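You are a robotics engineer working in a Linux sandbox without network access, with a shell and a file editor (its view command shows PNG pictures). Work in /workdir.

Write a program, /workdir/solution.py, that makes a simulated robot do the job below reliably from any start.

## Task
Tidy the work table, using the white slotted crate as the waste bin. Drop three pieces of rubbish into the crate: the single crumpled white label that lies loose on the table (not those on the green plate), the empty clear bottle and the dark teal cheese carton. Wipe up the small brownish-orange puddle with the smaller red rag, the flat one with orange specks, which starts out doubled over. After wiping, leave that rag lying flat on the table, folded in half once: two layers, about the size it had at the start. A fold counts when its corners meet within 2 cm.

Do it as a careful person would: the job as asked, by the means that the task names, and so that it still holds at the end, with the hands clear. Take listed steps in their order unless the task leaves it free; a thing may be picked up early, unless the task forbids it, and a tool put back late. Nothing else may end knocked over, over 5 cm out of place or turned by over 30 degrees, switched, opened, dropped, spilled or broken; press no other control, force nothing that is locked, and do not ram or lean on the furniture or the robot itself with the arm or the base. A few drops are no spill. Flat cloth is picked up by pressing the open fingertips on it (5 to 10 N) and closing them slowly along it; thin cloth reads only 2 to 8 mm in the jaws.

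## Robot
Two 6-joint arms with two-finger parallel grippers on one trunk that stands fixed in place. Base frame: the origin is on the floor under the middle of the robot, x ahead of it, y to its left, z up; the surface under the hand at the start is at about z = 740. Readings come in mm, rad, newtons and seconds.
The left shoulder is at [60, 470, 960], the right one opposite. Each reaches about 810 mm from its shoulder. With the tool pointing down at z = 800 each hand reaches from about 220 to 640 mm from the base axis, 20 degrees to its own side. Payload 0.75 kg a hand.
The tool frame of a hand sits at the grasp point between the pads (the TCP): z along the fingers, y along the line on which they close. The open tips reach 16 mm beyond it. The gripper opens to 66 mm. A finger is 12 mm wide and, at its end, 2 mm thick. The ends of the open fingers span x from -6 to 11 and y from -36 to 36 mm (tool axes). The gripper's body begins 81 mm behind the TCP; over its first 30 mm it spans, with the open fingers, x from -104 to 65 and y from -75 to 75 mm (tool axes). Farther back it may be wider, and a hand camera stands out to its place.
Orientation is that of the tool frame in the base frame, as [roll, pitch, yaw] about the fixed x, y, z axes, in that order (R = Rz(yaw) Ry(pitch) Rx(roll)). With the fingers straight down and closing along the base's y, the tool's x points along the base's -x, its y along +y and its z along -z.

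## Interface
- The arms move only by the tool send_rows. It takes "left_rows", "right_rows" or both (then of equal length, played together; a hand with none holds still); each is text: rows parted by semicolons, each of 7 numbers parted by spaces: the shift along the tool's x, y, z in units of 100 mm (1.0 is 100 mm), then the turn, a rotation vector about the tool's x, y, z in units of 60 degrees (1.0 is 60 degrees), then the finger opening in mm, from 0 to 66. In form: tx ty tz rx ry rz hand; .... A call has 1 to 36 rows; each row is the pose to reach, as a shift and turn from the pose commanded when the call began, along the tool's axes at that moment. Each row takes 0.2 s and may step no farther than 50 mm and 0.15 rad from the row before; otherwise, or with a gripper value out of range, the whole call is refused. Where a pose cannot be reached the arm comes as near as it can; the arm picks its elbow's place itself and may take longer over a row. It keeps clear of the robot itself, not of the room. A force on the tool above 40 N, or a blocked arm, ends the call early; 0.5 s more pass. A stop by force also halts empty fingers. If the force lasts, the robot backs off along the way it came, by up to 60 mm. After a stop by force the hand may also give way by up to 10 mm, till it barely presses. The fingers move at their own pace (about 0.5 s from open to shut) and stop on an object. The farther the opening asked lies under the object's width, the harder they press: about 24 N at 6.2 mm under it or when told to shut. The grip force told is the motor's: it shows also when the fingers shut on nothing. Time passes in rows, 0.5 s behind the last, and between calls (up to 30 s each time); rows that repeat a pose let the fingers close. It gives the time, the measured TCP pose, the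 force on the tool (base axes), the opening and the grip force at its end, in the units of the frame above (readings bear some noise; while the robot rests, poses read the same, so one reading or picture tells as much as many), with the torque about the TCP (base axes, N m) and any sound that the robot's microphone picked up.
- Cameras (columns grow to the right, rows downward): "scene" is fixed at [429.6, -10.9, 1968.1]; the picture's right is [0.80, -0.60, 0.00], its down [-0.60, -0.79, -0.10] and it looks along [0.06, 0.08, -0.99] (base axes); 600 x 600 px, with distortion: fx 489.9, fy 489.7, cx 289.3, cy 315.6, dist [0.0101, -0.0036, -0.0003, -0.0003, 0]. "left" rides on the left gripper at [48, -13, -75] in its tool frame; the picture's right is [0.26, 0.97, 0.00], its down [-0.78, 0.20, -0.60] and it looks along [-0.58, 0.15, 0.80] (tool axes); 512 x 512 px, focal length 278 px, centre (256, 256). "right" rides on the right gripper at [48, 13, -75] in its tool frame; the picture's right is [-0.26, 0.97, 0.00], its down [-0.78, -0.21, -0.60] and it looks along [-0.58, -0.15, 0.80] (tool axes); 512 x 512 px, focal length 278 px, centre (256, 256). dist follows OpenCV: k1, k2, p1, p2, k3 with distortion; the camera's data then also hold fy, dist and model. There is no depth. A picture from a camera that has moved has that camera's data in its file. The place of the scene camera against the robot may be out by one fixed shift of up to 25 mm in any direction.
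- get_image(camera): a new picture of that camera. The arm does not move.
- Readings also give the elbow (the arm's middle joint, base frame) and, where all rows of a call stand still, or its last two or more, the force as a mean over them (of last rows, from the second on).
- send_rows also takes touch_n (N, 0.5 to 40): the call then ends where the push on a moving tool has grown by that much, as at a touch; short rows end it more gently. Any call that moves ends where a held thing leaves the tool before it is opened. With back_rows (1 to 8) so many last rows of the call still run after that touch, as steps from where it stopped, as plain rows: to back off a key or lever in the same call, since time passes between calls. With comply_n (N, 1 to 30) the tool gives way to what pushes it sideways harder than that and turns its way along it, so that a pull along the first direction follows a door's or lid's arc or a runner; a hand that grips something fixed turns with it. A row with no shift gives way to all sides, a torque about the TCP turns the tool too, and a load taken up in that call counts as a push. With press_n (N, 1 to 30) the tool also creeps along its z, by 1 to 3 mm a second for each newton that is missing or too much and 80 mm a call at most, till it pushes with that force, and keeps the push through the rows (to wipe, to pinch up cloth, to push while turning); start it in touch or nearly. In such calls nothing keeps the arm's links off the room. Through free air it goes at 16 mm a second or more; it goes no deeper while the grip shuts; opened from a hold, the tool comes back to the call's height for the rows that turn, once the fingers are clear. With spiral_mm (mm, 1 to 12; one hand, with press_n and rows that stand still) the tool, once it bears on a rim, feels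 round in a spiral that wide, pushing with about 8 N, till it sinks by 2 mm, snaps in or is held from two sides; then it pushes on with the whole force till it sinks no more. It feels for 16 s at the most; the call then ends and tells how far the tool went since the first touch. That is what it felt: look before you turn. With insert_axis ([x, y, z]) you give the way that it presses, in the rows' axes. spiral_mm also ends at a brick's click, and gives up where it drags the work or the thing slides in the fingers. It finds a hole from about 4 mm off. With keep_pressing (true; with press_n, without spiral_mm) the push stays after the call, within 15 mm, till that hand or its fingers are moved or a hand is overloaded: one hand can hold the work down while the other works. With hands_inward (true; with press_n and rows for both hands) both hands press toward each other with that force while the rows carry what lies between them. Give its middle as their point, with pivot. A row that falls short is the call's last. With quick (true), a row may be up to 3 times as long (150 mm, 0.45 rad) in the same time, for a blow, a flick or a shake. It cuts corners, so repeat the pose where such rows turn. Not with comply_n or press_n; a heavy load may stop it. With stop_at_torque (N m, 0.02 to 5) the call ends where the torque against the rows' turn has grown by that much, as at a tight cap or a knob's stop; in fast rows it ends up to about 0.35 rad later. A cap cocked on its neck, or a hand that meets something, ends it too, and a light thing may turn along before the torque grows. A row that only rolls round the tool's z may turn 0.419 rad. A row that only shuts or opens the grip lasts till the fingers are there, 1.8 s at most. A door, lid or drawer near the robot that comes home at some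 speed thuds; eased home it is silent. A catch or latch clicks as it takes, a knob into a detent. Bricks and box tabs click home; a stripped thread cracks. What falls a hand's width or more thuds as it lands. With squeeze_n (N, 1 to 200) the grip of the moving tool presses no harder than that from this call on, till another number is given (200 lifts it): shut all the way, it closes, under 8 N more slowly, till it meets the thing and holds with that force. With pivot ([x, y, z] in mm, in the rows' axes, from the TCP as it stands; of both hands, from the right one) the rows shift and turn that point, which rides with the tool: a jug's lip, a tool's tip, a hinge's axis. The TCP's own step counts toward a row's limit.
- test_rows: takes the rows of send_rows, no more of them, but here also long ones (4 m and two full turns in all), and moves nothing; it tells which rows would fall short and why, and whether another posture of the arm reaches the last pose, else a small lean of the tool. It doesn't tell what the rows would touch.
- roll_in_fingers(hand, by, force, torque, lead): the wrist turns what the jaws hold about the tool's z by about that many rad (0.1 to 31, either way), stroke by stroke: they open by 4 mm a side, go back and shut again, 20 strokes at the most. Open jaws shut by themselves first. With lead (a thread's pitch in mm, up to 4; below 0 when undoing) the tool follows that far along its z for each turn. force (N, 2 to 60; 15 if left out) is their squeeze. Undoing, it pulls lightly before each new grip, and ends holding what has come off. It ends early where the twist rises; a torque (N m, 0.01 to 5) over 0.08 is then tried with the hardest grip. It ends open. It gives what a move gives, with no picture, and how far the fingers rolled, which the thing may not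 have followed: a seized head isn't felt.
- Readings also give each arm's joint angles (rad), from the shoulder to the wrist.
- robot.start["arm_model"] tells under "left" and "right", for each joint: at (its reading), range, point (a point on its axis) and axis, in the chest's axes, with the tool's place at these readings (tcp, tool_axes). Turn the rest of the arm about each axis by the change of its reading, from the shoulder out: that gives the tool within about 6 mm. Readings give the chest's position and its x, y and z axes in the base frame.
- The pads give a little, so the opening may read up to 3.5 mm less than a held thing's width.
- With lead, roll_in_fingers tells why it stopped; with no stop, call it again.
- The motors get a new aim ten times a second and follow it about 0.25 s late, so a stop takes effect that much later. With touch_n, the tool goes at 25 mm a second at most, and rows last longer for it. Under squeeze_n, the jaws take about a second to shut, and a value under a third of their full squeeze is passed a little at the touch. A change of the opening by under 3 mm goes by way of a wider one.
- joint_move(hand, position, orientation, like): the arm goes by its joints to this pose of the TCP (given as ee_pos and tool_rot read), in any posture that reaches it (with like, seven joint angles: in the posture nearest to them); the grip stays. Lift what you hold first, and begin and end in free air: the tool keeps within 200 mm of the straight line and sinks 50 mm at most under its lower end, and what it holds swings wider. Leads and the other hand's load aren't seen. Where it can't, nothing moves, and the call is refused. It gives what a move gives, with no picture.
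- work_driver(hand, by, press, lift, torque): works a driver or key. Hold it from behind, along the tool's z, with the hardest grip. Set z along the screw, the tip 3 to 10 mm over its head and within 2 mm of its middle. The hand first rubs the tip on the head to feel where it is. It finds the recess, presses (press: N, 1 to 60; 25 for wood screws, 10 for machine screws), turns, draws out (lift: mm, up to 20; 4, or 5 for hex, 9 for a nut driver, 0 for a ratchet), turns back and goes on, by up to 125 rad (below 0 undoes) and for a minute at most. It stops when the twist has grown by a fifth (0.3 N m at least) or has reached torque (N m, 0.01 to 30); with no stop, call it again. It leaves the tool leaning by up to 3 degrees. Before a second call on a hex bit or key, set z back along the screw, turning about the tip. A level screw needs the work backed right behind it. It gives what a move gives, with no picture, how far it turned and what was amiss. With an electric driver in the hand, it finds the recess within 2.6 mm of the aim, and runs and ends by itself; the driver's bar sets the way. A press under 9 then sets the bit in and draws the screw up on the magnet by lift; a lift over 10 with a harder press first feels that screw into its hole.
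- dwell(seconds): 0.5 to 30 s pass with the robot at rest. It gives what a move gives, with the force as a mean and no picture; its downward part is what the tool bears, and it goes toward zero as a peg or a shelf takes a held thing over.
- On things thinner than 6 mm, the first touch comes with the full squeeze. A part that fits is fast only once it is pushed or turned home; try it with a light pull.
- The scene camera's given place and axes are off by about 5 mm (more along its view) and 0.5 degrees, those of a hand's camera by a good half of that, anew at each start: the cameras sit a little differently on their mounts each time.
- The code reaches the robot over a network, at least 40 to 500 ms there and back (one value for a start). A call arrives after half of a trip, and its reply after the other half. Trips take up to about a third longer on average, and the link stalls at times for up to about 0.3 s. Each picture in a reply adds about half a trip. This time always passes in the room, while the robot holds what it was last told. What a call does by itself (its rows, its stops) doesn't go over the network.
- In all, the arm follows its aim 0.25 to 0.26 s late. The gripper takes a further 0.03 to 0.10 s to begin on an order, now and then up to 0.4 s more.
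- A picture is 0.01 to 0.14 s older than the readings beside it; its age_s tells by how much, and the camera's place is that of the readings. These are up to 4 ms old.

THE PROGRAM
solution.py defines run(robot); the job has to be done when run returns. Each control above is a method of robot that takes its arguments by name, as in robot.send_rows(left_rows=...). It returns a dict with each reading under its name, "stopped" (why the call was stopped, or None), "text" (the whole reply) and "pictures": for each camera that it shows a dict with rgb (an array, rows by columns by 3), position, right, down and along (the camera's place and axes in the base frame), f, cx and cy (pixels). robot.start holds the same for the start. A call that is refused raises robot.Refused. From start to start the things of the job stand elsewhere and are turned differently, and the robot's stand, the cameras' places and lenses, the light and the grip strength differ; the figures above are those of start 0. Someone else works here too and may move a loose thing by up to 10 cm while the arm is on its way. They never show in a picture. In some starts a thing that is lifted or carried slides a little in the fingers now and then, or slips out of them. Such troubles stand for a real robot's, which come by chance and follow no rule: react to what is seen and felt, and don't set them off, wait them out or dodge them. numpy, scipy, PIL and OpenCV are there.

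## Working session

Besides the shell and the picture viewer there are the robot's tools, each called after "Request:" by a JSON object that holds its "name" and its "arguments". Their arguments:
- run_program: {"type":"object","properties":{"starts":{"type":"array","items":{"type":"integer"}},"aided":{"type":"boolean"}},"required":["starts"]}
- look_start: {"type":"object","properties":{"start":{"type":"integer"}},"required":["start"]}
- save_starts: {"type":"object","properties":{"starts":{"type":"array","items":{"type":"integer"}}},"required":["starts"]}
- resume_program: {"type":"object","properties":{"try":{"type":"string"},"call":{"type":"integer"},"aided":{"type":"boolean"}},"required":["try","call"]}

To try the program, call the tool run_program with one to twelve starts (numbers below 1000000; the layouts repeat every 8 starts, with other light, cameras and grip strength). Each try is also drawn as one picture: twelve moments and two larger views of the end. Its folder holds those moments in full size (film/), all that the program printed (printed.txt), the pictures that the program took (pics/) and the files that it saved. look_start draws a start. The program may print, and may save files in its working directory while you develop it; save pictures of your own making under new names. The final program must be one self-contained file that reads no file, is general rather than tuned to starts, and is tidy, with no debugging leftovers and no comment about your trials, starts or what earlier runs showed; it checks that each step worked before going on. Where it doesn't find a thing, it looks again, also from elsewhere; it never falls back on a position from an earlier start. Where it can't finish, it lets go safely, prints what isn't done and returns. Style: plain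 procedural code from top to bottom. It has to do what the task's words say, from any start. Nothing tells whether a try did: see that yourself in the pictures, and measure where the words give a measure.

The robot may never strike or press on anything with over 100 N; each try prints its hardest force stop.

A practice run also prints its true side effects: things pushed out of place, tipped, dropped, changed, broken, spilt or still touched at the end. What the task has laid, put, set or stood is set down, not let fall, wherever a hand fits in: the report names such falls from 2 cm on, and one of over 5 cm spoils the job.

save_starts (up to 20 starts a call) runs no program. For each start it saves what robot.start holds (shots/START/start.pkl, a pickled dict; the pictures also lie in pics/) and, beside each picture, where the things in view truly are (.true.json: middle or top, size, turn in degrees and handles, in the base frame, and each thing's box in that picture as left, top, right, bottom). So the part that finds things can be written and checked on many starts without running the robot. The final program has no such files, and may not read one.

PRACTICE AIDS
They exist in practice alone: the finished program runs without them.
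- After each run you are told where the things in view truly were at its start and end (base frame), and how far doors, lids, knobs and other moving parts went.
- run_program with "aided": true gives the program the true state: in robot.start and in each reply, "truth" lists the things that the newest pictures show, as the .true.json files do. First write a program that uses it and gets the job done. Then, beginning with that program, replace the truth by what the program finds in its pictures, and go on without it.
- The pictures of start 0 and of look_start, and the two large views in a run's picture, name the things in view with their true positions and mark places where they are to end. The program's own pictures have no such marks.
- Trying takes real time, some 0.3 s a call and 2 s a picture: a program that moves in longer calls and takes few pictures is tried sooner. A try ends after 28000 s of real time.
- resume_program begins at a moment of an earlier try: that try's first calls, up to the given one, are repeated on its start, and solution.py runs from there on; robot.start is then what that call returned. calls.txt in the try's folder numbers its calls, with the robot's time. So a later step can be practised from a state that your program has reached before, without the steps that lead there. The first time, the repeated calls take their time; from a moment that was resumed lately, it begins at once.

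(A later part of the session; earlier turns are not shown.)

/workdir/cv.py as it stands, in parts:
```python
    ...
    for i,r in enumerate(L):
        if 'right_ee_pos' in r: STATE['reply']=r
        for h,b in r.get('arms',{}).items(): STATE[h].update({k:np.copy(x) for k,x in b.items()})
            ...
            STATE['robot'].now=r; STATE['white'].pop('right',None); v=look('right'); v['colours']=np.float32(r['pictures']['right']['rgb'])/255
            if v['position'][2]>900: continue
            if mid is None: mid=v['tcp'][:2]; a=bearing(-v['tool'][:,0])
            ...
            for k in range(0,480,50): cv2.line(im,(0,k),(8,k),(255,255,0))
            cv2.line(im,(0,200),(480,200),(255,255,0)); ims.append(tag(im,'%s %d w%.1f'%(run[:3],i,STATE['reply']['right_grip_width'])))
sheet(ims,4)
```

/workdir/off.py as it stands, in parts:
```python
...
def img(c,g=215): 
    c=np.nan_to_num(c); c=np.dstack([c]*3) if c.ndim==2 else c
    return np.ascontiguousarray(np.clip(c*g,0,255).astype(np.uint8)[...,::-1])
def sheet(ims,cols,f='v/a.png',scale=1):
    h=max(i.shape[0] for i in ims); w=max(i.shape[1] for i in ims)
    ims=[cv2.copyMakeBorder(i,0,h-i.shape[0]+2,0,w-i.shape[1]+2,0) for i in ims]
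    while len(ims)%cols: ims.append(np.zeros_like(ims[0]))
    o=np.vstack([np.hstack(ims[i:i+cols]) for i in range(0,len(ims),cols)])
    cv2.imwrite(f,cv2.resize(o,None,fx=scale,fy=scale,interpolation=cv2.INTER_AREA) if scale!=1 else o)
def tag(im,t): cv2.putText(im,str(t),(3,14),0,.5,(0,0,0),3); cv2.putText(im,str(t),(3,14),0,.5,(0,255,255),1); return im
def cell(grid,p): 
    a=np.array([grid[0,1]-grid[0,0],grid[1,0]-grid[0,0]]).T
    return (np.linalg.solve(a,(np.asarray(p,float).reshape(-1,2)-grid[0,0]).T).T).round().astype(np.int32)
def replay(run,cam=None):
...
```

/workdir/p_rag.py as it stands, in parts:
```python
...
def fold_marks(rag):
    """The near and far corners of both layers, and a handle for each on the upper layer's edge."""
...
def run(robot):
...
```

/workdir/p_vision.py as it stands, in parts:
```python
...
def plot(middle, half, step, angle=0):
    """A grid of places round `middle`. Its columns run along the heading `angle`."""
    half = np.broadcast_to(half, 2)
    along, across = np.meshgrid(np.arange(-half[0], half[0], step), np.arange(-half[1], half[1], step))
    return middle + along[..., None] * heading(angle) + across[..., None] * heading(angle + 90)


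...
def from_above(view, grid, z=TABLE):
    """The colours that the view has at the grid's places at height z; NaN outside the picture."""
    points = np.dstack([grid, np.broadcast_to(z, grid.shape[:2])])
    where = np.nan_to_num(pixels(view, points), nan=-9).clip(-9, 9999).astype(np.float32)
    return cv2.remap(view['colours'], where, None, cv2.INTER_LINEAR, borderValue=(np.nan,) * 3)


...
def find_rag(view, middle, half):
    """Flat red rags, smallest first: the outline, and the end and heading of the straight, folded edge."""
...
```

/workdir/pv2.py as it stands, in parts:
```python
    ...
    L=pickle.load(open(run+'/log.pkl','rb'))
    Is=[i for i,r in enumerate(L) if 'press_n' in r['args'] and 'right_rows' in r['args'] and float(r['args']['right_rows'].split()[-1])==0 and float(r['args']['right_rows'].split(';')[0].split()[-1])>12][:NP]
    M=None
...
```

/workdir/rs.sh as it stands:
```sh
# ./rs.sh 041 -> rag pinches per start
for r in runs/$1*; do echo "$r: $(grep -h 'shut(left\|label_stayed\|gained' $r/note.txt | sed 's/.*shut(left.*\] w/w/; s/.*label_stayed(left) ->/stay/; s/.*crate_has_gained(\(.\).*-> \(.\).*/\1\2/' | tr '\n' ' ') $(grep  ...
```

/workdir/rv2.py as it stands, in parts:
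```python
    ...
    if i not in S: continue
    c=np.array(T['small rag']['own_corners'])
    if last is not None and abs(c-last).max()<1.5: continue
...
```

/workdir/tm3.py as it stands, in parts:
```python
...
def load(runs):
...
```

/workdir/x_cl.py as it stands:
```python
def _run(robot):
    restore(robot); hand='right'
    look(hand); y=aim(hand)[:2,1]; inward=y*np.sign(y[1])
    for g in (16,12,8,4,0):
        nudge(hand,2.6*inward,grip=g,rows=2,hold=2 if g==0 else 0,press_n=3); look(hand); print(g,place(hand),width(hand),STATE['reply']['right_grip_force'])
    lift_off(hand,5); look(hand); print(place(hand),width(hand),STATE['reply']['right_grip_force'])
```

Request:
{"name": "run_program", "arguments": {"starts": [197,205,196,204,199,194], "aided": true}}

```text
start 197: the program ran to its end; ended at 88 s after 58 calls; force stops 0; side effects: none; picture: runs/056_start197/film.png
truly, at the start (base frame, mm): crumpled label middle [360.0, 200.0, 742.0], its own corners [[342.0, 220.0, 740.0], [338.0, 183.0, 742.0], [378.0, 180.0, 742.0], [382.0, 216.0, 740.0]], 100% lying open; slotted crate middle [708.0, 359.0, 812.0], turned -61.0 degrees; empty bottle middle [521.0, 8.0, 817.0], turned 78.0 degrees; cheese carton middle [320.0, 100.0, 757.0], turned -90.0 degrees; small rag middle [380.0, -20.0, 742.0], its own corners [[278.0, -24.0, 740.0], [300.0, -20.0, 743.0], [465.0, -64.0, 744.0], [446.0, -92.0, 740.0]], 69% lying open; white work table top [587.0, -84.0, 740.0], turned -90.0 degrees; bottle cap middle [521.0, 8.0, 888.0], turned 78.0 degrees; glue cap middle [461.0, -271.0, 753.0], turned -57.0 degrees; paper label middle [526.0, -175.0, 750.0], its own corners [[505.0, -192.0, 756.0], [510.0, -153.0, 756.0], [548.0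, -157.0, 746.0], [543.0, -197.0, 745.0]], 100% lying open; paper label middle [542.0, -142.0, 751.0], its own corners [[557.0, -165.0, 745.0], [565.0, -126.0, 748.0], [528.0, -120.0, 762.0], [518.0, -157.0, 753.0]], 100% lying open; paper label middle [540.0, -152.0, 751.0], its own corners [[516.0, -141.0, 761.0], [552.0, -126.0, 752.0], [566.0, -163.0, 746.0], [528.0, -177.0, 749.0]], 100% lying open; paper label middle [537.0, -206.0, 748.0], its own corners [[516.0, -188.0, 753.0], [520.0, -228.0, 753.0], [559.0, -224.0, 746.0], [554.0, -184.0, 743.0]], 100% lying open; paper label middle [545.0, -219.0, 748.0], its own corners [[521.0, -204.0, 751.0], [531.0, -243.0, 753.0], [569.0, -233.0, 746.0], [559.0, -194.0, 745.0]], 100% lying open; paper label middle [554.0, -193.0, 745.0], its own corners [[566.0, -219.0, 744.0], [529.0, -205.0, 750.0], [543.0, -168.0, 746.0], [580.0, -182.0, 743.0]], 100% lying open; paper label middle [565.0, -163.0, 745.0], its own corners [[575.0, -189.0, 744.0], [591.0, -152.0, 744.0], [554.0, -137.0, 749.0], [539.0, -174.0, 748.0]], 100% lying open; paper label middle [581.0, -115.0, 750.0], its own corners [[608.0, -107.0, 750.0], [573.0, -89.0, 759.0], [554.0, -123.0, 751.0], [589.0, -141.0, 743.0]], 100% lying open
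truly, at the end (base frame, mm): crumpled label middle [360.0, 200.0, 742.0], its own corners [[342.0, 220.0, 740.0], [338.0, 183.0, 742.0], [378.0, 180.0, 742.0], [382.0, 216.0, 740.0]], 100% lying open; slotted crate middle [708.0, 359.0, 812.0], turned -61.0 degrees; empty bottle middle [521.0, 8.0, 817.0], turned 78.0 degrees; cheese carton middle [320.0, 100.0, 757.0], turned -90.0 degrees; small rag middle [330.0, -220.0, 743.0], its own corners [[232.0, -216.0, 741.0], [244.0, -211.0, 742.0], [397.0, -287.0, 744.0], [396.0, -289.0, 740.0]], 61% lying open; white work table top [587.0, -84.0, 740.0], turned -90.0 degrees; glue cap middle [461.0, -271.0, 753.0], turned -57.0 degrees; paper label middle [526.0, -175.0, 750.0], its own corners [[505.0, -192.0, 756.0], [510.0, -153.0, 756.0], [548.0, -157.0, 746.0], [543.0, -197.0, 745.0]], 100% lying open; bottle cap middle [521.0, 8.0, 888.0], turned 78.0 degrees; paper label middle [537.0, -206.0, 748.0], its own corners [[516.0, -188.0, 753.0], [520.0, -228.0, 753.0], [559.0, -224.0, 746.0], [554.0, -184.0, 743.0]], 100% lying open; paper label middle [545.0, -219.0, 748.0], its own corners [[521.0, -204.0, 751.0], [531.0, -243.0, 753.0], [569.0, -233.0, 746.0], [559.0, -194.0, 745.0]], 100% lying open; paper label middle [540.0, -152.0, 751.0], its own corners [[516.0, -141.0, 761.0], [552.0, -126.0, 752.0], [566.0, -163.0, 746.0], [528.0, -177.0, 749.0]], 100% lying open; paper label middle [542.0, -142.0, 751.0], its own corners [[557.0, -165.0, 745.0], [565.0, -126.0, 748.0], [528.0, -120.0, 762.0], [518.0, -157.0, 753.0]], 100% lying open; paper label middle [553.0, -232.0, 749.0], its own corners [[565.0, -207.0, 746.0], [528.0, -219.0, 752.0], [542.0, -256.0, 757.0], [578.0, -245.0, 746.0]], 100% lying open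; paper label middle [554.0, -193.0, 745.0], its own corners [[566.0, -219.0, 744.0], [529.0, -205.0, 750.0], [543.0, -168.0, 746.0], [580.0, -182.0, 743.0]], 100% lying open; paper label middle [556.0, -237.0, 748.0], its own corners [[583.0, -244.0, 744.0], [562.0, -210.0, 743.0], [529.0, -231.0, 751.0], [551.0, -265.0, 753.0]], 100% lying open
9.6 1.0 g 33.0 1|
TRUE [11. -8.  1. -2.] = [13.  5.] top 757 open 0.61 calls 59 cpu 5

start 205: the program ran to its end; ended at 317 s after 222 calls; force stops 0; side effects: none; picture: runs/056_start205/film.png
truly, at the start (base frame, mm): crumpled label middle [360.0, 200.0, 742.0], its own corners [[342.0, 220.0, 740.0], [338.0, 183.0, 742.0], [378.0, 180.0, 742.0], [382.0, 216.0, 740.0]], 100% lying open; slotted crate middle [708.0, 359.0, 812.0], turned -61.0 degrees; empty bottle middle [521.0, 8.0, 817.0], turned 78.0 degrees; cheese carton middle [320.0, 100.0, 757.0], turned -90.0 degrees; small rag middle [380.0, -20.0, 742.0], its own corners [[278.0, -24.0, 740.0], [300.0, -20.0, 743.0], [465.0, -64.0, 744.0], [446.0, -92.0, 740.0]], 69% lying open; white work table top [587.0, -84.0, 740.0], turned -90.0 degrees; bottle cap middle [521.0, 8.0, 888.0], turned 78.0 degrees; glue cap middle [461.0, -271.0, 753.0], turned -57.0 degrees; paper label middle [526.0, -175.0, 750.0], its own corners [[505.0, -192.0, 756.0], [510.0, -153.0, 756.0], [548.0, -157.0, 746.0], [543.0, -197.0, 745.0]], 100% lying open; paper label middle [542.0, -142.0, 751.0], its own corners [[557.0, -165.0, 745.0], [565.0, -126.0, 748.0], [528.0, -120.0, 762.0], [518.0, -157.0, 753.0]], 100% lying open; paper label middle [540.0, -152.0, 751.0], its own corners [[516.0, -141.0, 761.0], [552.0, -126.0, 752.0], [566.0, -163.0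, 746.0], [528.0, -177.0, 749.0]], 100% lying open; paper label middle [537.0, -206.0, 748.0], its own corners [[516.0, -188.0, 753.0], [520.0, -228.0, 753.0], [559.0, -224.0, 746.0], [554.0, -184.0, 743.0]], 100% lying open; paper label middle [545.0, -219.0, 748.0], its own corners [[521.0, -204.0, 751.0], [531.0, -243.0, 753.0], [569.0, -233.0, 746.0], [559.0, -194.0, 745.0]], 100% lying open; paper label middle [565.0, -163.0, 745.0], its own corners [[575.0, -189.0, 744.0], [591.0, -152.0, 744.0], [554.0, -137.0, 749.0], [539.0, -174.0, 748.0]], 100% lying open; paper label middle [554.0, -193.0, 745.0], its own corners [[566.0, -219.0, 744.0], [529.0, -205.0, 750.0], [543.0, -168.0, 746.0], [580.0, -182.0, 743.0]], 100% lying open; paper label middle [581.0, -115.0, 750.0], its own corners [[608.0, -107.0, 750.0], [573.0, -89.0, 759.0], [554.0, -123.0, 751.0], [589.0, -141.0, 743.0]], 100% lying open
truly, at the end (base frame, mm): crumpled label middle [360.0, 200.0, 742.0], its own corners [[342.0, 220.0, 740.0], [338.0, 183.0, 742.0], [378.0, 180.0, 742.0], [382.0, 216.0, 740.0]], 100% lying open; slotted crate middle [708.0, 359.0, 812.0], turned -61.0 degrees; empty bottle middle [521.0, 8.0, 817.0], turned 78.0 degrees; cheese carton middle [320.0, 100.0, 757.0], turned -90.0 degrees; small rag middle [337.0, -210.0, 743.0], its own corners [[249.0, -182.0, 749.0], [268.0, -184.0, 747.0], [403.0, -274.0, 744.0], [377.0, -293.0, 740.0]], 60% lying open; white work table top [587.0, -84.0, 740.0], turned -90.0 degrees; glue cap middle [461.0, -271.0, 753.0], turned -57.0 degrees; paper label middle [526.0, -175.0, 750.0], its own corners [[505.0, -192.0, 756.0], [510.0, -153.0, 756.0], [548.0, -157.0, 746.0], [543.0, -197.0, 745.0]], 100% lying open; bottle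 cap middle [521.0, 8.0, 888.0], turned 78.0 degrees; paper label middle [537.0, -206.0, 748.0], its own corners [[516.0, -188.0, 753.0], [520.0, -228.0, 753.0], [559.0, -224.0, 746.0], [554.0, -184.0, 743.0]], 100% lying open; paper label middle [545.0, -219.0, 748.0], its own corners [[521.0, -204.0, 751.0], [531.0, -243.0, 753.0], [569.0, -233.0, 746.0], [559.0, -194.0, 745.0]], 100% lying open; paper label middle [540.0, -152.0, 751.0], its own corners [[516.0, -141.0, 761.0], [552.0, -126.0, 752.0], [566.0, -163.0, 746.0], [528.0, -177.0, 749.0]], 100% lying open; paper label middle [542.0, -142.0, 751.0], its own corners [[557.0, -165.0, 745.0], [565.0, -126.0, 748.0], [528.0, -120.0, 762.0], [518.0, -157.0, 753.0]], 100% lying open; paper label middle [553.0, -232.0, 749.0], its own corners [[565.0, -207.0, 746.0], [528.0, -219.0, 752.0], [542.0, -256.0, 757.0], [578.0, -245.0, 746.0]], 100% lying open; paper label middle [556.0, -237.0, 748.0], its own corners [[583.0, -244.0, 744.0], [562.0, -210.0, 743.0], [529.0, -231.0, 751.0], [551.0, -265.0, 753.0]], 100% lying open; paper label middle [554.0, -193.0, 745.0], its own corners [[566.0, -219.0, 744.0], [529.0, -205.0, 750.0], [543.0, -168.0, 746.0], [580.0, -182.0, 743.0]], 100% lying open
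TROUBLE the corners of the rag still look 18 and 13 mm apart
8.4 1.4 g 24.1 1| 4.3 6.8 7.0 9.7 1.7 g 22.1 2| 7.6 8.2 1.7 g 24.0 2| 11.7 9.7 1.7 g 23.1 2| 8.4 2.0 g 24.3 2|
TRUE [ 17.  -8.  13. -29.] = [19. 32.] top 762 open 0.6 calls 223 cpu 14

start 196: the program ran to its end; ended at 97 s after 67 calls; force stops 0; side effects: none; picture: runs/056_start196/film.png
truly, at the start (base frame, mm): crumpled label middle [360.0, 350.0, 742.0], its own corners [[342.0, 370.0, 740.0], [338.0, 333.0, 742.0], [378.0, 330.0, 742.0], [382.0, 366.0, 740.0]], 100% lying open; slotted crate middle [716.0, 371.0, 812.0], turned -90.0 degrees; empty bottle middle [411.0, 251.0, 817.0], turned 167.0 degrees; cheese carton middle [320.0, 250.0, 757.0], turned -90.0 degrees; small rag middle [380.0, 130.0, 742.0], its own corners [[278.0, 126.0, 740.0], [300.0, 130.0, 743.0], [465.0, 86.0, 744.0], [446.0, 58.0, 740.0]], 69% lying open; white work table top [588.0, 66.0, 740.0], turned -90.0 degrees; bottle cap middle [411.0, 251.0, 888.0], turned 167.0 degrees; glue cap middle [461.0, -121.0, 753.0], turned -57.0 degrees; paper label middle [526.0, -25.0, 750.0], its own corners [[505.0, -42.0, 756.0], [510.0, -3.0, 756.0], [548.0, -7.0, 746.0], [543.0, -47.0, 745.0]], 100% lying open; paper label middle [540.0, -2.0, 751.0], its own corners [[516.0, 9.0, 761.0], [552.0, 24.0, 752.0], [566.0, -13.0, 746.0], [528.0, -27.0, 749.0]], 100% lying open; paper label middle [542.0, 8.0, 751.0], its own corners [[557.0, -15.0, 745.0], [565.0, 24.0, 748.0], [528.0, 30.0, 762.0], [518.0, -7.0, 753.0]], 100% lying open; paper label middle [537.0, -56.0, 748.0], its own corners [[516.0, -38.0, 753.0], [520.0, -78.0, 753.0], [559.0, -74.0, 746.0], [554.0, -34.0, 743.0]], 100% lying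 open; paper label middle [545.0, -69.0, 748.0], its own corners [[521.0, -54.0, 751.0], [531.0, -93.0, 753.0], [569.0, -83.0, 746.0], [559.0, -44.0, 745.0]], 100% lying open; paper label middle [554.0, -43.0, 745.0], its own corners [[566.0, -69.0, 744.0], [529.0, -55.0, 750.0], [543.0, -18.0, 746.0], [580.0, -32.0, 743.0]], 100% lying open; paper label middle [553.0, -82.0, 749.0], its own corners [[565.0, -57.0, 746.0], [528.0, -69.0, 752.0], [542.0, -106.0, 757.0], [578.0, -95.0, 746.0]], 100% lying open; paper label middle [565.0, -13.0, 745.0], its own corners [[575.0, -39.0, 744.0], [591.0, -2.0, 744.0], [554.0, 13.0, 749.0], [539.0, -24.0, 748.0]], 100% lying open
truly, at the end (base frame, mm): crumpled label middle [360.0, 350.0, 742.0], its own corners [[342.0, 370.0, 740.0], [338.0, 333.0, 742.0], [378.0, 330.0, 742.0], [382.0, 366.0, 740.0]], 100% lying open; slotted crate middle [716.0, 371.0, 812.0], turned -90.0 degrees; empty bottle middle [411.0, 251.0, 817.0], turned 167.0 degrees; cheese carton middle [320.0, 250.0, 757.0], turned -90.0 degrees; small rag middle [327.0, -72.0, 743.0], its own corners [[230.0, -70.0, 741.0], [241.0, -67.0, 742.0], [398.0, -135.0, 744.0], [396.0, -137.0, 740.0]], 60% lying open; white work table top [588.0, 66.0, 740.0], turned -90.0 degrees; glue cap middle [461.0, -121.0, 753.0], turned -57.0 degrees; paper label middle [526.0, -25.0, 750.0], its own corners [[505.0, -42.0, 756.0], [510.0, -3.0, 756.0], [548.0, -7.0, 746.0], [543.0, -47.0, 745.0]], 100% lying open; paper label middle [537.0, -56.0, 748.0], its own corners [[516.0, -38.0, 753.0], [520.0, -78.0, 753.0], [559.0, -74.0, 746.0], [554.0, -34.0, 743.0]], 100% lying open; paper label middle [545.0, -69.0, 748.0], its own corners [[521.0, -54.0, 751.0], [531.0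, -93.0, 753.0], [569.0, -83.0, 746.0], [559.0, -44.0, 745.0]], 100% lying open; paper label middle [540.0, -2.0, 751.0], its own corners [[516.0, 9.0, 761.0], [552.0, 24.0, 752.0], [566.0, -13.0, 746.0], [528.0, -27.0, 749.0]], 100% lying open; paper label middle [542.0, 8.0, 751.0], its own corners [[557.0, -15.0, 745.0], [565.0, 24.0, 748.0], [528.0, 30.0, 762.0], [518.0, -7.0, 753.0]], 100% lying open; paper label middle [553.0, -82.0, 749.0], its own corners [[565.0, -57.0, 746.0], [528.0, -69.0, 752.0], [542.0, -106.0, 757.0], [578.0, -95.0, 746.0]], 100% lying open; paper label middle [556.0, -87.0, 748.0], its own corners [[583.0, -94.0, 744.0], [562.0, -60.0, 743.0], [529.0, -81.0, 751.0], [551.0, -115.0, 753.0]], 100% lying open; paper label middle [554.0, -43.0, 745.0], its own corners [[566.0, -69.0, 744.0], [529.0, -55.0, 750.0], [543.0, -18.0, 746.0], [580.0, -32.0, 743.0]], 100% lying open; bottle cap middle [411.0, 251.0, 888.0], turned 167.0 degrees
9.5 0.9 g 33.5 1|
TRUE [10. -5.  2. -2.] = [11.  5.] top 757 open 0.6 calls 68 cpu 5

start 204: the program ran to its end; ended at 92 s after 56 calls; force stops 0; side effects: none; picture: runs/056_start204/film.png
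truly, at the start (base frame, mm): crumpled label middle [360.0, 350.0, 742.0], its own corners [[342.0, 370.0, 740.0], [338.0, 334.0, 742.0], [378.0, 330.0, 742.0], [382.0, 366.0, 740.0]], 100% lying open; slotted crate middle [716.0, 372.0, 812.0], turned -90.0 degrees; empty bottle middle [411.0, 251.0, 817.0], turned 167.0 degrees; cheese carton middle [320.0, 250.0, 757.0], turned -90.0 degrees; small rag middle [380.0, 130.0, 742.0], its own corners [[278.0, 126.0, 740.0], [300.0, 130.0, 743.0], [465.0, 86.0, 744.0], [446.0, 58.0, 740.0]], 69% lying open; white work table top [588.0, 67.0, 740.0], turned -90.0 degrees; bottle cap middle [411.0, 251.0, 888.0], turned 167.0 degrees; large rag middle [320.0, -370.0, 751.0], its own corners [[279.0, -273.0, 740.0], [336.0, -466.0, 740.0], [389.0, -445.0, 740.0], [337.0, -270.0, 740.0]], 43% lying open; paper strip middle [551.0, -281.0, 740.0], its own corners [[562.0, -274.0, 741.0], [522.0, -284.0, 740.0], [524.0, -290.0, 740.0], [578.0, -281.0, 741.0]], 100% lying open; label sheet middle [701.0, -394.0, 741.0], its own corners [[560.0, -267.0, 740.0], [530.0, -475.0, 740.0], [840.0, -520.0, 746.0], [870.0, -313.0, 751.0]], 100% lying open; paper strip middle [706.0, -343.0, 741.0], its own corners [[593.0, -338.0, 741.0], [593.0, -341.0, 741.0], [815.0, -360.0, 744.0], [767.0, -340.0, 741.0]], 100% lying open
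truly, at the end (base frame, mm): crumpled label middle [360.0, 350.0, 742.0], its own corners [[342.0, 370.0, 740.0], [338.0, 334.0, 742.0], [378.0, 330.0, 742.0], [382.0, 366.0, 740.0]], 100% lying open; slotted crate middle [716.0, 372.0, 812.0], turned -90.0 degrees; empty bottle middle [411.0, 251.0, 817.0], turned 167.0 degrees; cheese carton middle [320.0, 250.0, 757.0], turned -90.0 degrees; small rag middle [326.0, -79.0, 743.0], its own corners [[229.0, -69.0, 740.0], [242.0, -67.0, 742.0], [389.0, -149.0, 744.0], [388.0, -151.0, 740.0]], 60% lying open; white work table top [588.0, 67.0, 740.0], turned -90.0 degrees; glue cap middle [461.0, -121.0, 753.0], turned -56.0 degrees; paper label middle [526.0, -25.0, 750.0], its own corners [[505.0, -42.0, 756.0], [510.0, -2.0, 756.0], [548.0, -7.0, 746.0], [543.0, -47.0, 745.0]], 100% lying open; paper label middle [537.0, -56.0, 748.0], its own corners [[516.0, -38.0, 753.0], [520.0, -78.0, 753.0], [559.0, -73.0, 746.0], [554.0, -34.0, 743.0]], 100% lying open; paper label middle [545.0, -68.0, 748.0], its own corners [[521.0, -54.0, 751.0], [531.0, -92.0, 753.0], [569.0, -83.0, 746.0], [559.0, -44.0, 745.0]], 100% lying open; paper label middle [540.0, -1.0, 751.0], its own corners [[516.0, 9.0, 761.0], [552.0, 24.0, 752.0], [566.0, -12.0, 746.0], [528.0, -27.0, 749.0]], 100% lying open; paper label middle [553.0, -82.0, 749.0], its own corners [[565.0, -57.0, 746.0], [528.0, -69.0, 752.0], [542.0, -106.0, 757.0], [578.0, -94.0, 746.0]], 100% lying open; paper label middle [542.0, 9.0, 751.0], its own corners [[557.0, -15.0, 745.0], [565.0, 24.0, 748.0], [528.0, 31.0, 762.0], [518.0, -7.0, 753.0]], 100% lying open; paper label middle [556.0, -87.0, 748.0], its own corners [[583.0, -93.0, 744.0], [562.0, -60.0,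 743.0], [529.0, -81.0, 751.0], [551.0, -115.0, 753.0]], 100% lying open; paper label middle [554.0, -43.0, 745.0], its own corners [[566.0, -69.0, 744.0], [529.0, -55.0, 750.0], [543.0, -17.0, 746.0], [580.0, -32.0, 743.0]], 100% lying open; paper label middle [570.0, -71.0, 745.0], its own corners [[575.0, -99.0, 747.0], [598.0, -66.0, 743.0], [565.0, -43.0, 744.0], [543.0, -76.0, 749.0]], 100% lying open
9.5 1.0 g 27.7 1|
TRUE [12. -6.  0. -2.] = [13.  5.] top 757 open 0.6 calls 57 cpu 5

start 199: the program ran to its end; ended at 398 s after 258 calls; force stops 0; side effects: none; picture: runs/056_start199/film.png
truly, at the start (base frame, mm): crumpled label middle [360.0, 200.0, 742.0], its own corners [[342.0, 220.0, 740.0], [338.0, 184.0, 742.0], [378.0, 180.0, 742.0], [382.0, 216.0, 740.0]], 100% lying open; slotted crate middle [760.0, 337.0, 812.0], turned -150.0 degrees; empty bottle middle [445.0, 132.0, 817.0], turned 116.0 degrees; cheese carton middle [320.0, 100.0, 757.0], turned -90.0 degrees; small rag middle [380.0, -20.0, 742.0], its own corners [[278.0, -24.0, 740.0], [300.0, -20.0, 743.0], [465.0, -64.0, 744.0], [446.0, -92.0, 740.0]], 69% lying open; white work table top [588.0, -83.0, 740.0], turned -90.0 degrees; bottle cap middle [445.0, 132.0, 888.0], turned 116.0 degrees; paper label middle [542.0, -141.0, 751.0], its own corners [[557.0, -165.0, 745.0], [565.0, -126.0, 748.0], [528.0, -119.0, 762.0], [518.0, -157.0, 753.0]], 100% lying open; paper label middle [526.0, -175.0, 750.0], its own corners [[505.0, -192.0, 756.0], [510.0, -152.0, 756.0], [548.0, -157.0, 746.0], [543.0, -197.0, 745.0]], 100% lying open; paper label middle [540.0, -151.0, 751.0], its own corners [[516.0, -141.0, 761.0], [552.0, -126.0, 752.0], [566.0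, -162.0, 746.0], [528.0, -177.0, 749.0]], 100% lying open; glue cap middle [461.0, -271.0, 753.0], turned -56.0 degrees; paper label middle [537.0, -206.0, 748.0], its own corners [[516.0, -188.0, 753.0], [520.0, -228.0, 753.0], [559.0, -223.0, 746.0], [554.0, -184.0, 743.0]], 100% lying open; paper label middle [581.0, -115.0, 750.0], its own corners [[608.0, -107.0, 750.0], [573.0, -89.0, 759.0], [554.0, -123.0, 751.0], [589.0, -141.0, 743.0]], 100% lying open; bottle cap middle [690.0, -64.0, 888.0], turned -94.0 degrees; paper label middle [565.0, -163.0, 745.0], its own corners [[575.0, -189.0, 744.0], [591.0, -152.0, 744.0], [554.0, -137.0, 749.0], [539.0, -174.0, 748.0]], 100% lying open; paper label middle [585.0, -125.0, 749.0], its own corners [[605.0, -106.0, 751.0], [604.0, -145.0, 744.0], [564.0, -144.0, 746.0], [566.0, -105.0, 754.0]], 100% lying open
truly, at the end (base frame, mm): crumpled label middle [360.0, 200.0, 742.0], its own corners [[342.0, 220.0, 740.0], [338.0, 184.0, 742.0], [378.0, 180.0, 742.0], [382.0, 216.0, 740.0]], 100% lying open; slotted crate middle [760.0, 337.0, 812.0], turned -150.0 degrees; empty bottle middle [445.0, 132.0, 817.0], turned 116.0 degrees; cheese carton middle [320.0, 100.0, 757.0], turned -90.0 degrees; small rag middle [327.0, -214.0, 743.0], its own corners [[231.0, -206.0, 745.0], [245.0, -195.0, 742.0], [386.0, -285.0, 744.0], [390.0, -287.0, 740.0]], 61% lying open; white work table top [588.0, -83.0, 740.0], turned -90.0 degrees; glue cap middle [461.0, -271.0, 753.0], turned -56.0 degrees; paper label middle [526.0, -175.0, 750.0], its own corners [[505.0, -192.0, 756.0], [510.0, -152.0, 756.0], [548.0, -157.0, 746.0], [543.0, -197.0, 745.0]], 100% lying open; paper label middle [537.0, -206.0, 748.0],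 its own corners [[516.0, -188.0, 753.0], [520.0, -228.0, 753.0], [559.0, -223.0, 746.0], [554.0, -184.0, 743.0]], 100% lying open; paper label middle [545.0, -218.0, 748.0], its own corners [[521.0, -204.0, 751.0], [531.0, -242.0, 753.0], [569.0, -233.0, 746.0], [559.0, -194.0, 745.0]], 100% lying open; paper label middle [540.0, -151.0, 751.0], its own corners [[516.0, -141.0, 761.0], [552.0, -126.0, 752.0], [566.0, -162.0, 746.0], [528.0, -177.0, 749.0]], 100% lying open; paper label middle [553.0, -232.0, 749.0], its own corners [[565.0, -207.0, 746.0], [528.0, -219.0, 752.0], [542.0, -256.0, 757.0], [578.0, -244.0, 746.0]], 100% lying open; paper label middle [542.0, -141.0, 751.0], its own corners [[557.0, -165.0, 745.0], [565.0, -126.0, 748.0], [528.0, -119.0, 762.0], [518.0, -157.0, 753.0]], 100% lying open; paper label middle [556.0, -237.0, 748.0], its own corners [[583.0, -243.0, 744.0], [562.0, -210.0, 743.0], [529.0, -231.0, 751.0], [551.0, -265.0, 753.0]], 100% lying open; paper label middle [554.0, -193.0, 745.0], its own corners [[566.0, -219.0, 744.0], [529.0, -205.0, 750.0], [543.0, -167.0, 746.0], [580.0, -182.0, 743.0]], 100% lying open; paper label middle [570.0, -221.0, 745.0], its own corners [[575.0, -249.0, 747.0], [598.0, -216.0, 743.0], [565.0, -193.0, 744.0], [543.0, -226.0, 749.0]], 100% lying open
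9.2 1.8 g 0.9 0| 7.3 9.6 1.8 g 0.6 0| 10.0 2.1 g 0.4 0| 8.7 1.0 g 21.0 1| 7.6 9.6 1.4 g 21.8 1| 9.3 1.4 g 22.0 1| 5.1 6.5 11.1 10.7 None| 9.4 1.8 g 21.9 2|
TRUE [ 10. -14.  -4.  -1.] = [18.  6.] top 755 open 0.61 calls 259 cpu 22

start 194: the program ran to its end; ended at 112 s after 77 calls; force stops 0; side effects: none; picture: runs/056_start194/film.png
truly, at the start (base frame, mm): crumpled label middle [360.0, 250.0, 742.0], its own corners [[342.0, 270.0, 740.0], [338.0, 233.0, 742.0], [378.0, 230.0, 742.0], [382.0, 266.0, 740.0]], 100% lying open; slotted crate middle [751.0, 270.0, 812.0], turned 91.0 degrees; empty bottle middle [428.0, 197.0, 817.0], turned -171.0 degrees; cheese carton middle [320.0, 150.0, 757.0], turned -90.0 degrees; small rag middle [380.0, 30.0, 742.0], its own corners [[278.0, 26.0, 740.0], [300.0, 30.0, 743.0], [465.0, -14.0, 744.0], [446.0, -42.0, 740.0]], 69% lying open; white work table top [587.0, -34.0, 740.0], turned -90.0 degrees; bottle cap middle [428.0, 197.0, 888.0], turned -171.0 degrees; glue cap middle [461.0, -221.0, 753.0], turned -57.0 degrees; paper label middle [526.0, -125.0, 750.0], its own corners [[505.0, -142.0, 756.0], [510.0, -103.0, 756.0], [548.0, -107.0, 746.0], [543.0, -147.0, 745.0]], 100% lying open; paper label middle [542.0, -92.0, 751.0], its own corners [[557.0, -115.0, 745.0], [565.0, -76.0, 748.0], [528.0, -70.0, 762.0], [518.0, -107.0, 753.0]], 100% lying open; paper label middle [540.0, -102.0, 751.0], its own corners [[516.0, -91.0, 761.0], [552.0, -76.0, 752.0], [566.0, -113.0, 746.0], [528.0, -127.0, 749.0]], 100% lying open; paper label middle [537.0, -156.0, 748.0], its own corners [[516.0, -138.0, 753.0], [520.0, -178.0, 753.0], [559.0, -174.0, 746.0], [554.0, -134.0, 743.0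]], 100% lying open; paper label middle [545.0, -169.0, 748.0], its own corners [[521.0, -154.0, 751.0], [531.0, -193.0, 753.0], [569.0, -183.0, 746.0], [559.0, -144.0, 745.0]], 100% lying open; paper label middle [565.0, -113.0, 745.0], its own corners [[575.0, -139.0, 744.0], [591.0, -102.0, 744.0], [554.0, -87.0, 749.0], [539.0, -124.0, 748.0]], 100% lying open; paper label middle [554.0, -143.0, 745.0], its own corners [[566.0, -169.0, 744.0], [529.0, -155.0, 750.0], [543.0, -118.0, 746.0], [580.0, -132.0, 743.0]], 100% lying open; paper label middle [581.0, -65.0, 750.0], its own corners [[608.0, -57.0, 750.0], [573.0, -39.0, 759.0], [554.0, -73.0, 751.0], [589.0, -91.0, 743.0]], 100% lying open
truly, at the end (base frame, mm): crumpled label middle [360.0, 250.0, 742.0], its own corners [[342.0, 270.0, 740.0], [338.0, 233.0, 742.0], [378.0, 230.0, 742.0], [382.0, 266.0, 740.0]], 100% lying open; slotted crate middle [751.0, 270.0, 812.0], turned 91.0 degrees; empty bottle middle [428.0, 197.0, 817.0], turned -171.0 degrees; cheese carton middle [320.0, 150.0, 757.0], turned -90.0 degrees; small rag middle [325.0, -165.0, 743.0], its own corners [[229.0, -155.0, 740.0], [239.0, -151.0, 742.0], [387.0, -236.0, 744.0], [386.0, -236.0, 740.0]], 60% lying open; white work table top [587.0, -34.0, 740.0], turned -90.0 degrees; glue cap middle [461.0, -221.0, 753.0], turned -57.0 degrees; paper label middle [526.0, -125.0, 750.0], its own corners [[505.0, -142.0, 756.0], [510.0, -103.0, 756.0], [548.0, -107.0, 746.0], [543.0, -147.0, 745.0]], 100% lying open; paper label middle [537.0, -156.0, 748.0], its own corners [[516.0, -138.0, 753.0], [520.0, -178.0, 753.0], [559.0, -174.0, 746.0], [554.0, -134.0, 743.0]], 100% lying open; paper label middle [540.0, -102.0, 751.0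], its own corners [[516.0, -91.0, 761.0], [552.0, -76.0, 752.0], [566.0, -113.0, 746.0], [528.0, -127.0, 749.0]], 100% lying open; paper label middle [545.0, -169.0, 748.0], its own corners [[521.0, -154.0, 751.0], [531.0, -193.0, 753.0], [569.0, -183.0, 746.0], [559.0, -144.0, 745.0]], 100% lying open; paper label middle [542.0, -92.0, 751.0], its own corners [[557.0, -115.0, 745.0], [565.0, -76.0, 748.0], [528.0, -70.0, 762.0], [518.0, -107.0, 753.0]], 100% lying open; paper label middle [553.0, -182.0, 749.0], its own corners [[565.0, -157.0, 746.0], [528.0, -169.0, 752.0], [542.0, -206.0, 757.0], [578.0, -195.0, 746.0]], 100% lying open; paper label middle [554.0, -143.0, 745.0], its own corners [[566.0, -169.0, 744.0], [529.0, -155.0, 750.0], [543.0, -118.0, 746.0], [580.0, -132.0, 743.0]], 100% lying open; paper label middle [556.0, -187.0, 748.0], its own corners [[583.0, -194.0, 744.0], [562.0, -160.0, 743.0], [529.0, -181.0, 751.0], [551.0, -215.0, 753.0]], 100% lying open; paper label middle [565.0, -113.0, 745.0], its own corners [[575.0, -139.0, 744.0], [591.0, -102.0, 744.0], [554.0, -87.0, 749.0], [539.0, -124.0, 748.0]], 100% lying open
8.8 2.0 g 0.0 0| 8.2 1.4 g 19.0 1|
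TRUE [ 8. -7.  1. -0.] = [11.  4.] top 758 open 0.6 calls 78 cpu 8
```

```bash
cd /workdir && ./rs.sh 056; grep -h "marks_now\|fold_marks" runs/056*/note.txt | cut -c1-110
```

```text
runs/056_start194:   [-1.8 -3.2 -0. ] [-6.1 -4.3  9.3]
 8.8  x310 w 2.0 g0 S[19 34] T[19 31] 750
 8.2  x311 w 1.4 g19 S[12  4] T[11  4] 758
runs/056_start196:   [-1.2  0.8 -0. ] [-2.7 -2.   0.8]
 9.5  x311 w 0.9 g33 S[13  7] T[11  5] 757
runs/056_start197:   [-0.4 -0.8 -0. ] [-5.6 -1.9  0.9]
 9.6  x318 w 1.0 g33 S[14  2] T[13  5] 757
runs/056_start199:   [1.7 1.5 0. ] [0.5 1.2 0.5]
 9.2  x316 w 1.8 g0 S[21 23] T[21 24] 752
 7.3  9.6  x316 w 1.8 g0 S[21 15] T[21 15] 753
 10.0  x253 w 2.1 g0 S[20 16] T[23 15] 753
 8.7  x310 w 1.0 g21 S[16  4] T[17  6] 755
 7.6  9.6  x251 w 1.4 g21 S[16  2] T[20  6] 755
 9.3  x253 w 1.4 g22 S[16  2] T[21  6] 755
 5.1  6.5  11.1  10.7  S[16  3] T[19  6] 755
 9.4  x278 w 1.8 g21 S[14  4] T[18  6] 755
runs/056_start204:   [ 0.6 -0.3 -0. ] [-4.6 -1.   4.5]
 9.5  x313 w 1.0 g27 S[14  4] T[13  5] 757
runs/056_start205:   [-0.8 -0.3 -0. ] [ 0.5 -1.9  0.9]
 8.4  x257 w 1.4 g24 S[19 10] T[24 34] 750
 4.3  6.8  7.0  9.7  x259 w 1.7 g22 S[19 10] T[23 32] 757
 7.6  8.2  x262 w 1.7 g24 S[17 11] T[23 32] 760
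 11.7  9.7  x268 w 1.7 g23 S[17 12] T[23 32] 762
 8.4  x296 w 2.0 g24 S[18 13] T[19 32] 762
38 t51 fold_marks() -> seen [22. 36.] TRUE [ 21.  -8.  13. -30.] = [23. 33.] top 751 open 0.68
56 t79 marks_now() -> seen [19. 34.] TRUE [ 18.  -8.  13. -28.] = [19. 31.] top 750 open 0.67
77 t112 marks_now() -> seen [12.  4.] TRUE [ 8. -7.  1. -0.] = [11.  4.] top 758 open 0.6
42 t62 fold_marks() -> seen [23. 37.] TRUE [ 21.  -9.  13. -30.] = [23. 33.] top 751 open 0.68
67 t96 marks_now() -> seen [13.  7.] TRUE [10. -5.  2. -2.] = [11.  5.] top 757 open 0.6
36 t54 fold_marks() -> seen [22. 35.] TRUE [ 21.  -8.  14. -30.] = [23. 33.] top 751 open 0.68
58 t88 marks_now() -> seen [14.  2.] TRUE [11. -8.  1. -2.] = [13.  5.] top 757 open 0.61
38 t58 fold_marks() -> seen [22. 33.] TRUE [ 21.  -9.  14. -30.] = [23. 34.] top 751 open 0.68
58 t90 marks_now() -> seen [21. 23.] TRUE [ 18. -11.   8. -22.] = [21. 24.] top 752 open 0.67
87 t137 marks_now() -> seen [21. 15.] TRUE [ 14. -16.   1. -14.] = [21. 15.] top 753 open 0.66
107 t169 marks_now() -> seen [20. 16.] TRUE [ 15. -18.   0. -14.] = [23. 15.] top 753 open 0.67
130 t207 marks_now() -> seen [16.  4.] TRUE [ 13. -12.  -4.  -0.] = [17.  6.] top 755 open 0.62
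163 t255 marks_now() -> seen [16.  2.] TRUE [ 13. -15.  -5.  -0.] = [20.  6.] top 755 open 0.62
185 t288 marks_now() -> seen [16.  2.] TRUE [ 14. -16.  -5.  -0.] = [21.  6.] top 755 open 0.63
239 t362 marks_now() -> seen [16.  3.] TRUE [ 11. -15.  -5.  -0.] = [19.  6.] top 755 open 0.63
258 t398 marks_now() -> seen [14.  4.] TRUE [ 10. -14.  -4.  -1.] = [18.  6.] top 755 open 0.61
34 t56 fold_marks() -> seen [22. 33.] TRUE [ 21.  -9.  14. -30.] = [23. 33.] top 751 open 0.69
56 t91 marks_now() -> seen [14.  4.] TRUE [12. -6.  0. -2.] = [13.  5.] top 757 open 0.6
36 t55 fold_marks() -> seen [22. 15.] TRUE [ 17. -13.  20. -32.] = [22. 38.] top 751 open 0.67
65 t93 marks_now() -> seen [19. 10.] TRUE [ 17. -15.  19. -27.] = [24. 34.] top 750 open 0.65
129 t179 marks_now() -> seen [19. 10.] TRUE [ 17. -14.  17. -27.] = [23. 32.] top 757 open 0.63
167 t232 marks_now() -> seen [17. 11.] TRUE [ 16. -15.  16. -28.] = [23. 32.] top 760 open 0.62
201 t281 marks_now() -> seen [17. 12.] TRUE [ 14. -16.  14. -28.] = [23. 32.] top 762 open 0.61
222 t317 marks_now() -> seen [18. 13.] TRUE [ 17.  -8.  13. -29.] = [19. 32.] top 762 open 0.6
```

```bash
cd /workdir && python - <<'E'
from off import *
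L=pickle.load(open('runs/056_start199/log.pkl','rb'))
for i in list(range(46,56))+list(range(76,82)):
    r=L[i]
    if 'right_ee_pos' in r: print(i,r['t'],r['right_ee_pos'],r['right_grip_width'],r['right_grip_force'],r['stopped'],len(r['args']['right_rows'].split(';')),r['args']['right_rows'].split()[-1],'press_n' in r['args'],repr(r['text'][:0]))
print([r['text'] for r in L[46:56] if r.get('right_grip_width',9)<3][0][:900])
ims=[]
for run,idx in(('runs/056_start205',(19,36,65)),('runs/056_start197',(36,)),('runs/056_start199',(38,58,87,130))):
    for i,v,T in replay(run,'right'):
        if i in idx or (run.endswith('205') and i<36 and v['position'][2]>950 and i>12):
            c=np.array(T['small rag']['centre'][:2]); g=plot(c,(125,80),.55); im=img(from_above(v,g,743),300)
            for p in cell(g,np.array(T['small rag']['own_corners'])[:,:2]): cv2.circle(im,tuple(p.tolist()),3,(255,255,0))
            try:
                if i in(36,38):
                    m=fold_marks(dict(find_rag(v,c,235)[0],view=v))
                    for p in cell(g,np.r_[m['under'],m['over']]): cv2.circle(im,tuple(p.tolist()),3,(0,255,0),-1)
                    rg=find_rag(v,c,235)[0]; cv2.polylines(im,[cell(g,rg['origin']+m['edge']@np.array([rg['along'],rg['across']]))],0,(0,255,255))
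            except Exception as e: print(e)
            ims.append(tag(im[::-1].copy(),'%s %d'%(run[-3:],i)))
        if i>max(idx): break
sheet(ims,4)
E
```

```text
46 69.9 [315.0, -224.8, 774.6] 20.3 0.0 None 4 20.00000 False ''
47 72.2 [316.1, -224.0, 765.0] 20.3 0.1 None 8 20.00000 True ''
48 74.5 [316.5, -223.5, 758.6] 19.9 0.0 None 8 20.00000 True ''
49 76.7 [316.9, -223.1, 758.6] 19.9 0.1 None 8 20.00000 True ''
51 79.8 [316.1, -212.3, 757.8] 1.8 0.9 None 11 0.00000 True ''
52 81.4 [312.0, -214.1, 767.3] 1.8 0.7 None 5 0.00000 False ''
53 83.0 [311.7, -213.4, 768.9] 22.0 0.1 None 5 22.00000 False ''
54 83.9 [310.3, -214.3, 769.9] 22.0 0.1 None 1 22.00000 False ''
55 85.4 [307.9, -216.9, 804.0] 22.0 0.1 None 4 22.00000 False ''
76 119.1 [315.4, -222.6, 763.9] 19.9 0.1 None 8 20.00000 True ''
77 121.3 [316.3, -221.5, 758.2] 19.6 0.0 None 8 20.00000 True ''
78 123.6 [316.6, -221.3, 758.2] 19.6 0.0 None 8 20.00000 True ''
80 126.6 [316.4, -210.7, 757.8] 1.8 0.6 None 11 0.00000 True ''
81 128.3 [312.5, -212.9, 767.5] 1.8 1.0 None 5 0.00000 False ''
t: 79.8
left_ee_pos: [309.0, 539.0, 1018.1]
left_tool_rot: [-3.13, -0.01, -2.876]
left_contact_force: [1.8, 0.2, -0.2]
left_mean force: [1.47, 0.13, -0.19]
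left_torque: [-0.01, 0.02, 0.01]
left_grip_width: 66.1
left_grip_force: 0.1
left_joint angles: [-0.279, -0.314, 0.0, 2.039, 0.012, 1.428, -0.016]
left_elbow: [24.9, 460.0, 1264.2]
right_ee_pos: [316.1, -212.3, 757.8]
right_tool_rot: [-3.049, 0.033, -2.863]
right_contact_force: [-4.5, -7.9, 10.0]
right_mean force: [-5.58, -10.28, 8.38]
right_torque: [0.02, -0.02, 0.08]
right_grip_width: 1.8
right_grip_force: 0.9
right_joint angles: [0.841, 0.476, 0.0, 2.035, -0.157, 0.658, 0.689]
right_elbow: [187.0, -327.9, 1199.1]
right joints allow a turn about the tool's z of: [2.269, -3.665]
chest position: [-0.1, 0.1, 960.0]
chest axes: [[1.0, 0.0, 0.0001], [0.0, 1.0, 0.0], [-0.0001, 0.0, 1.0]]
```

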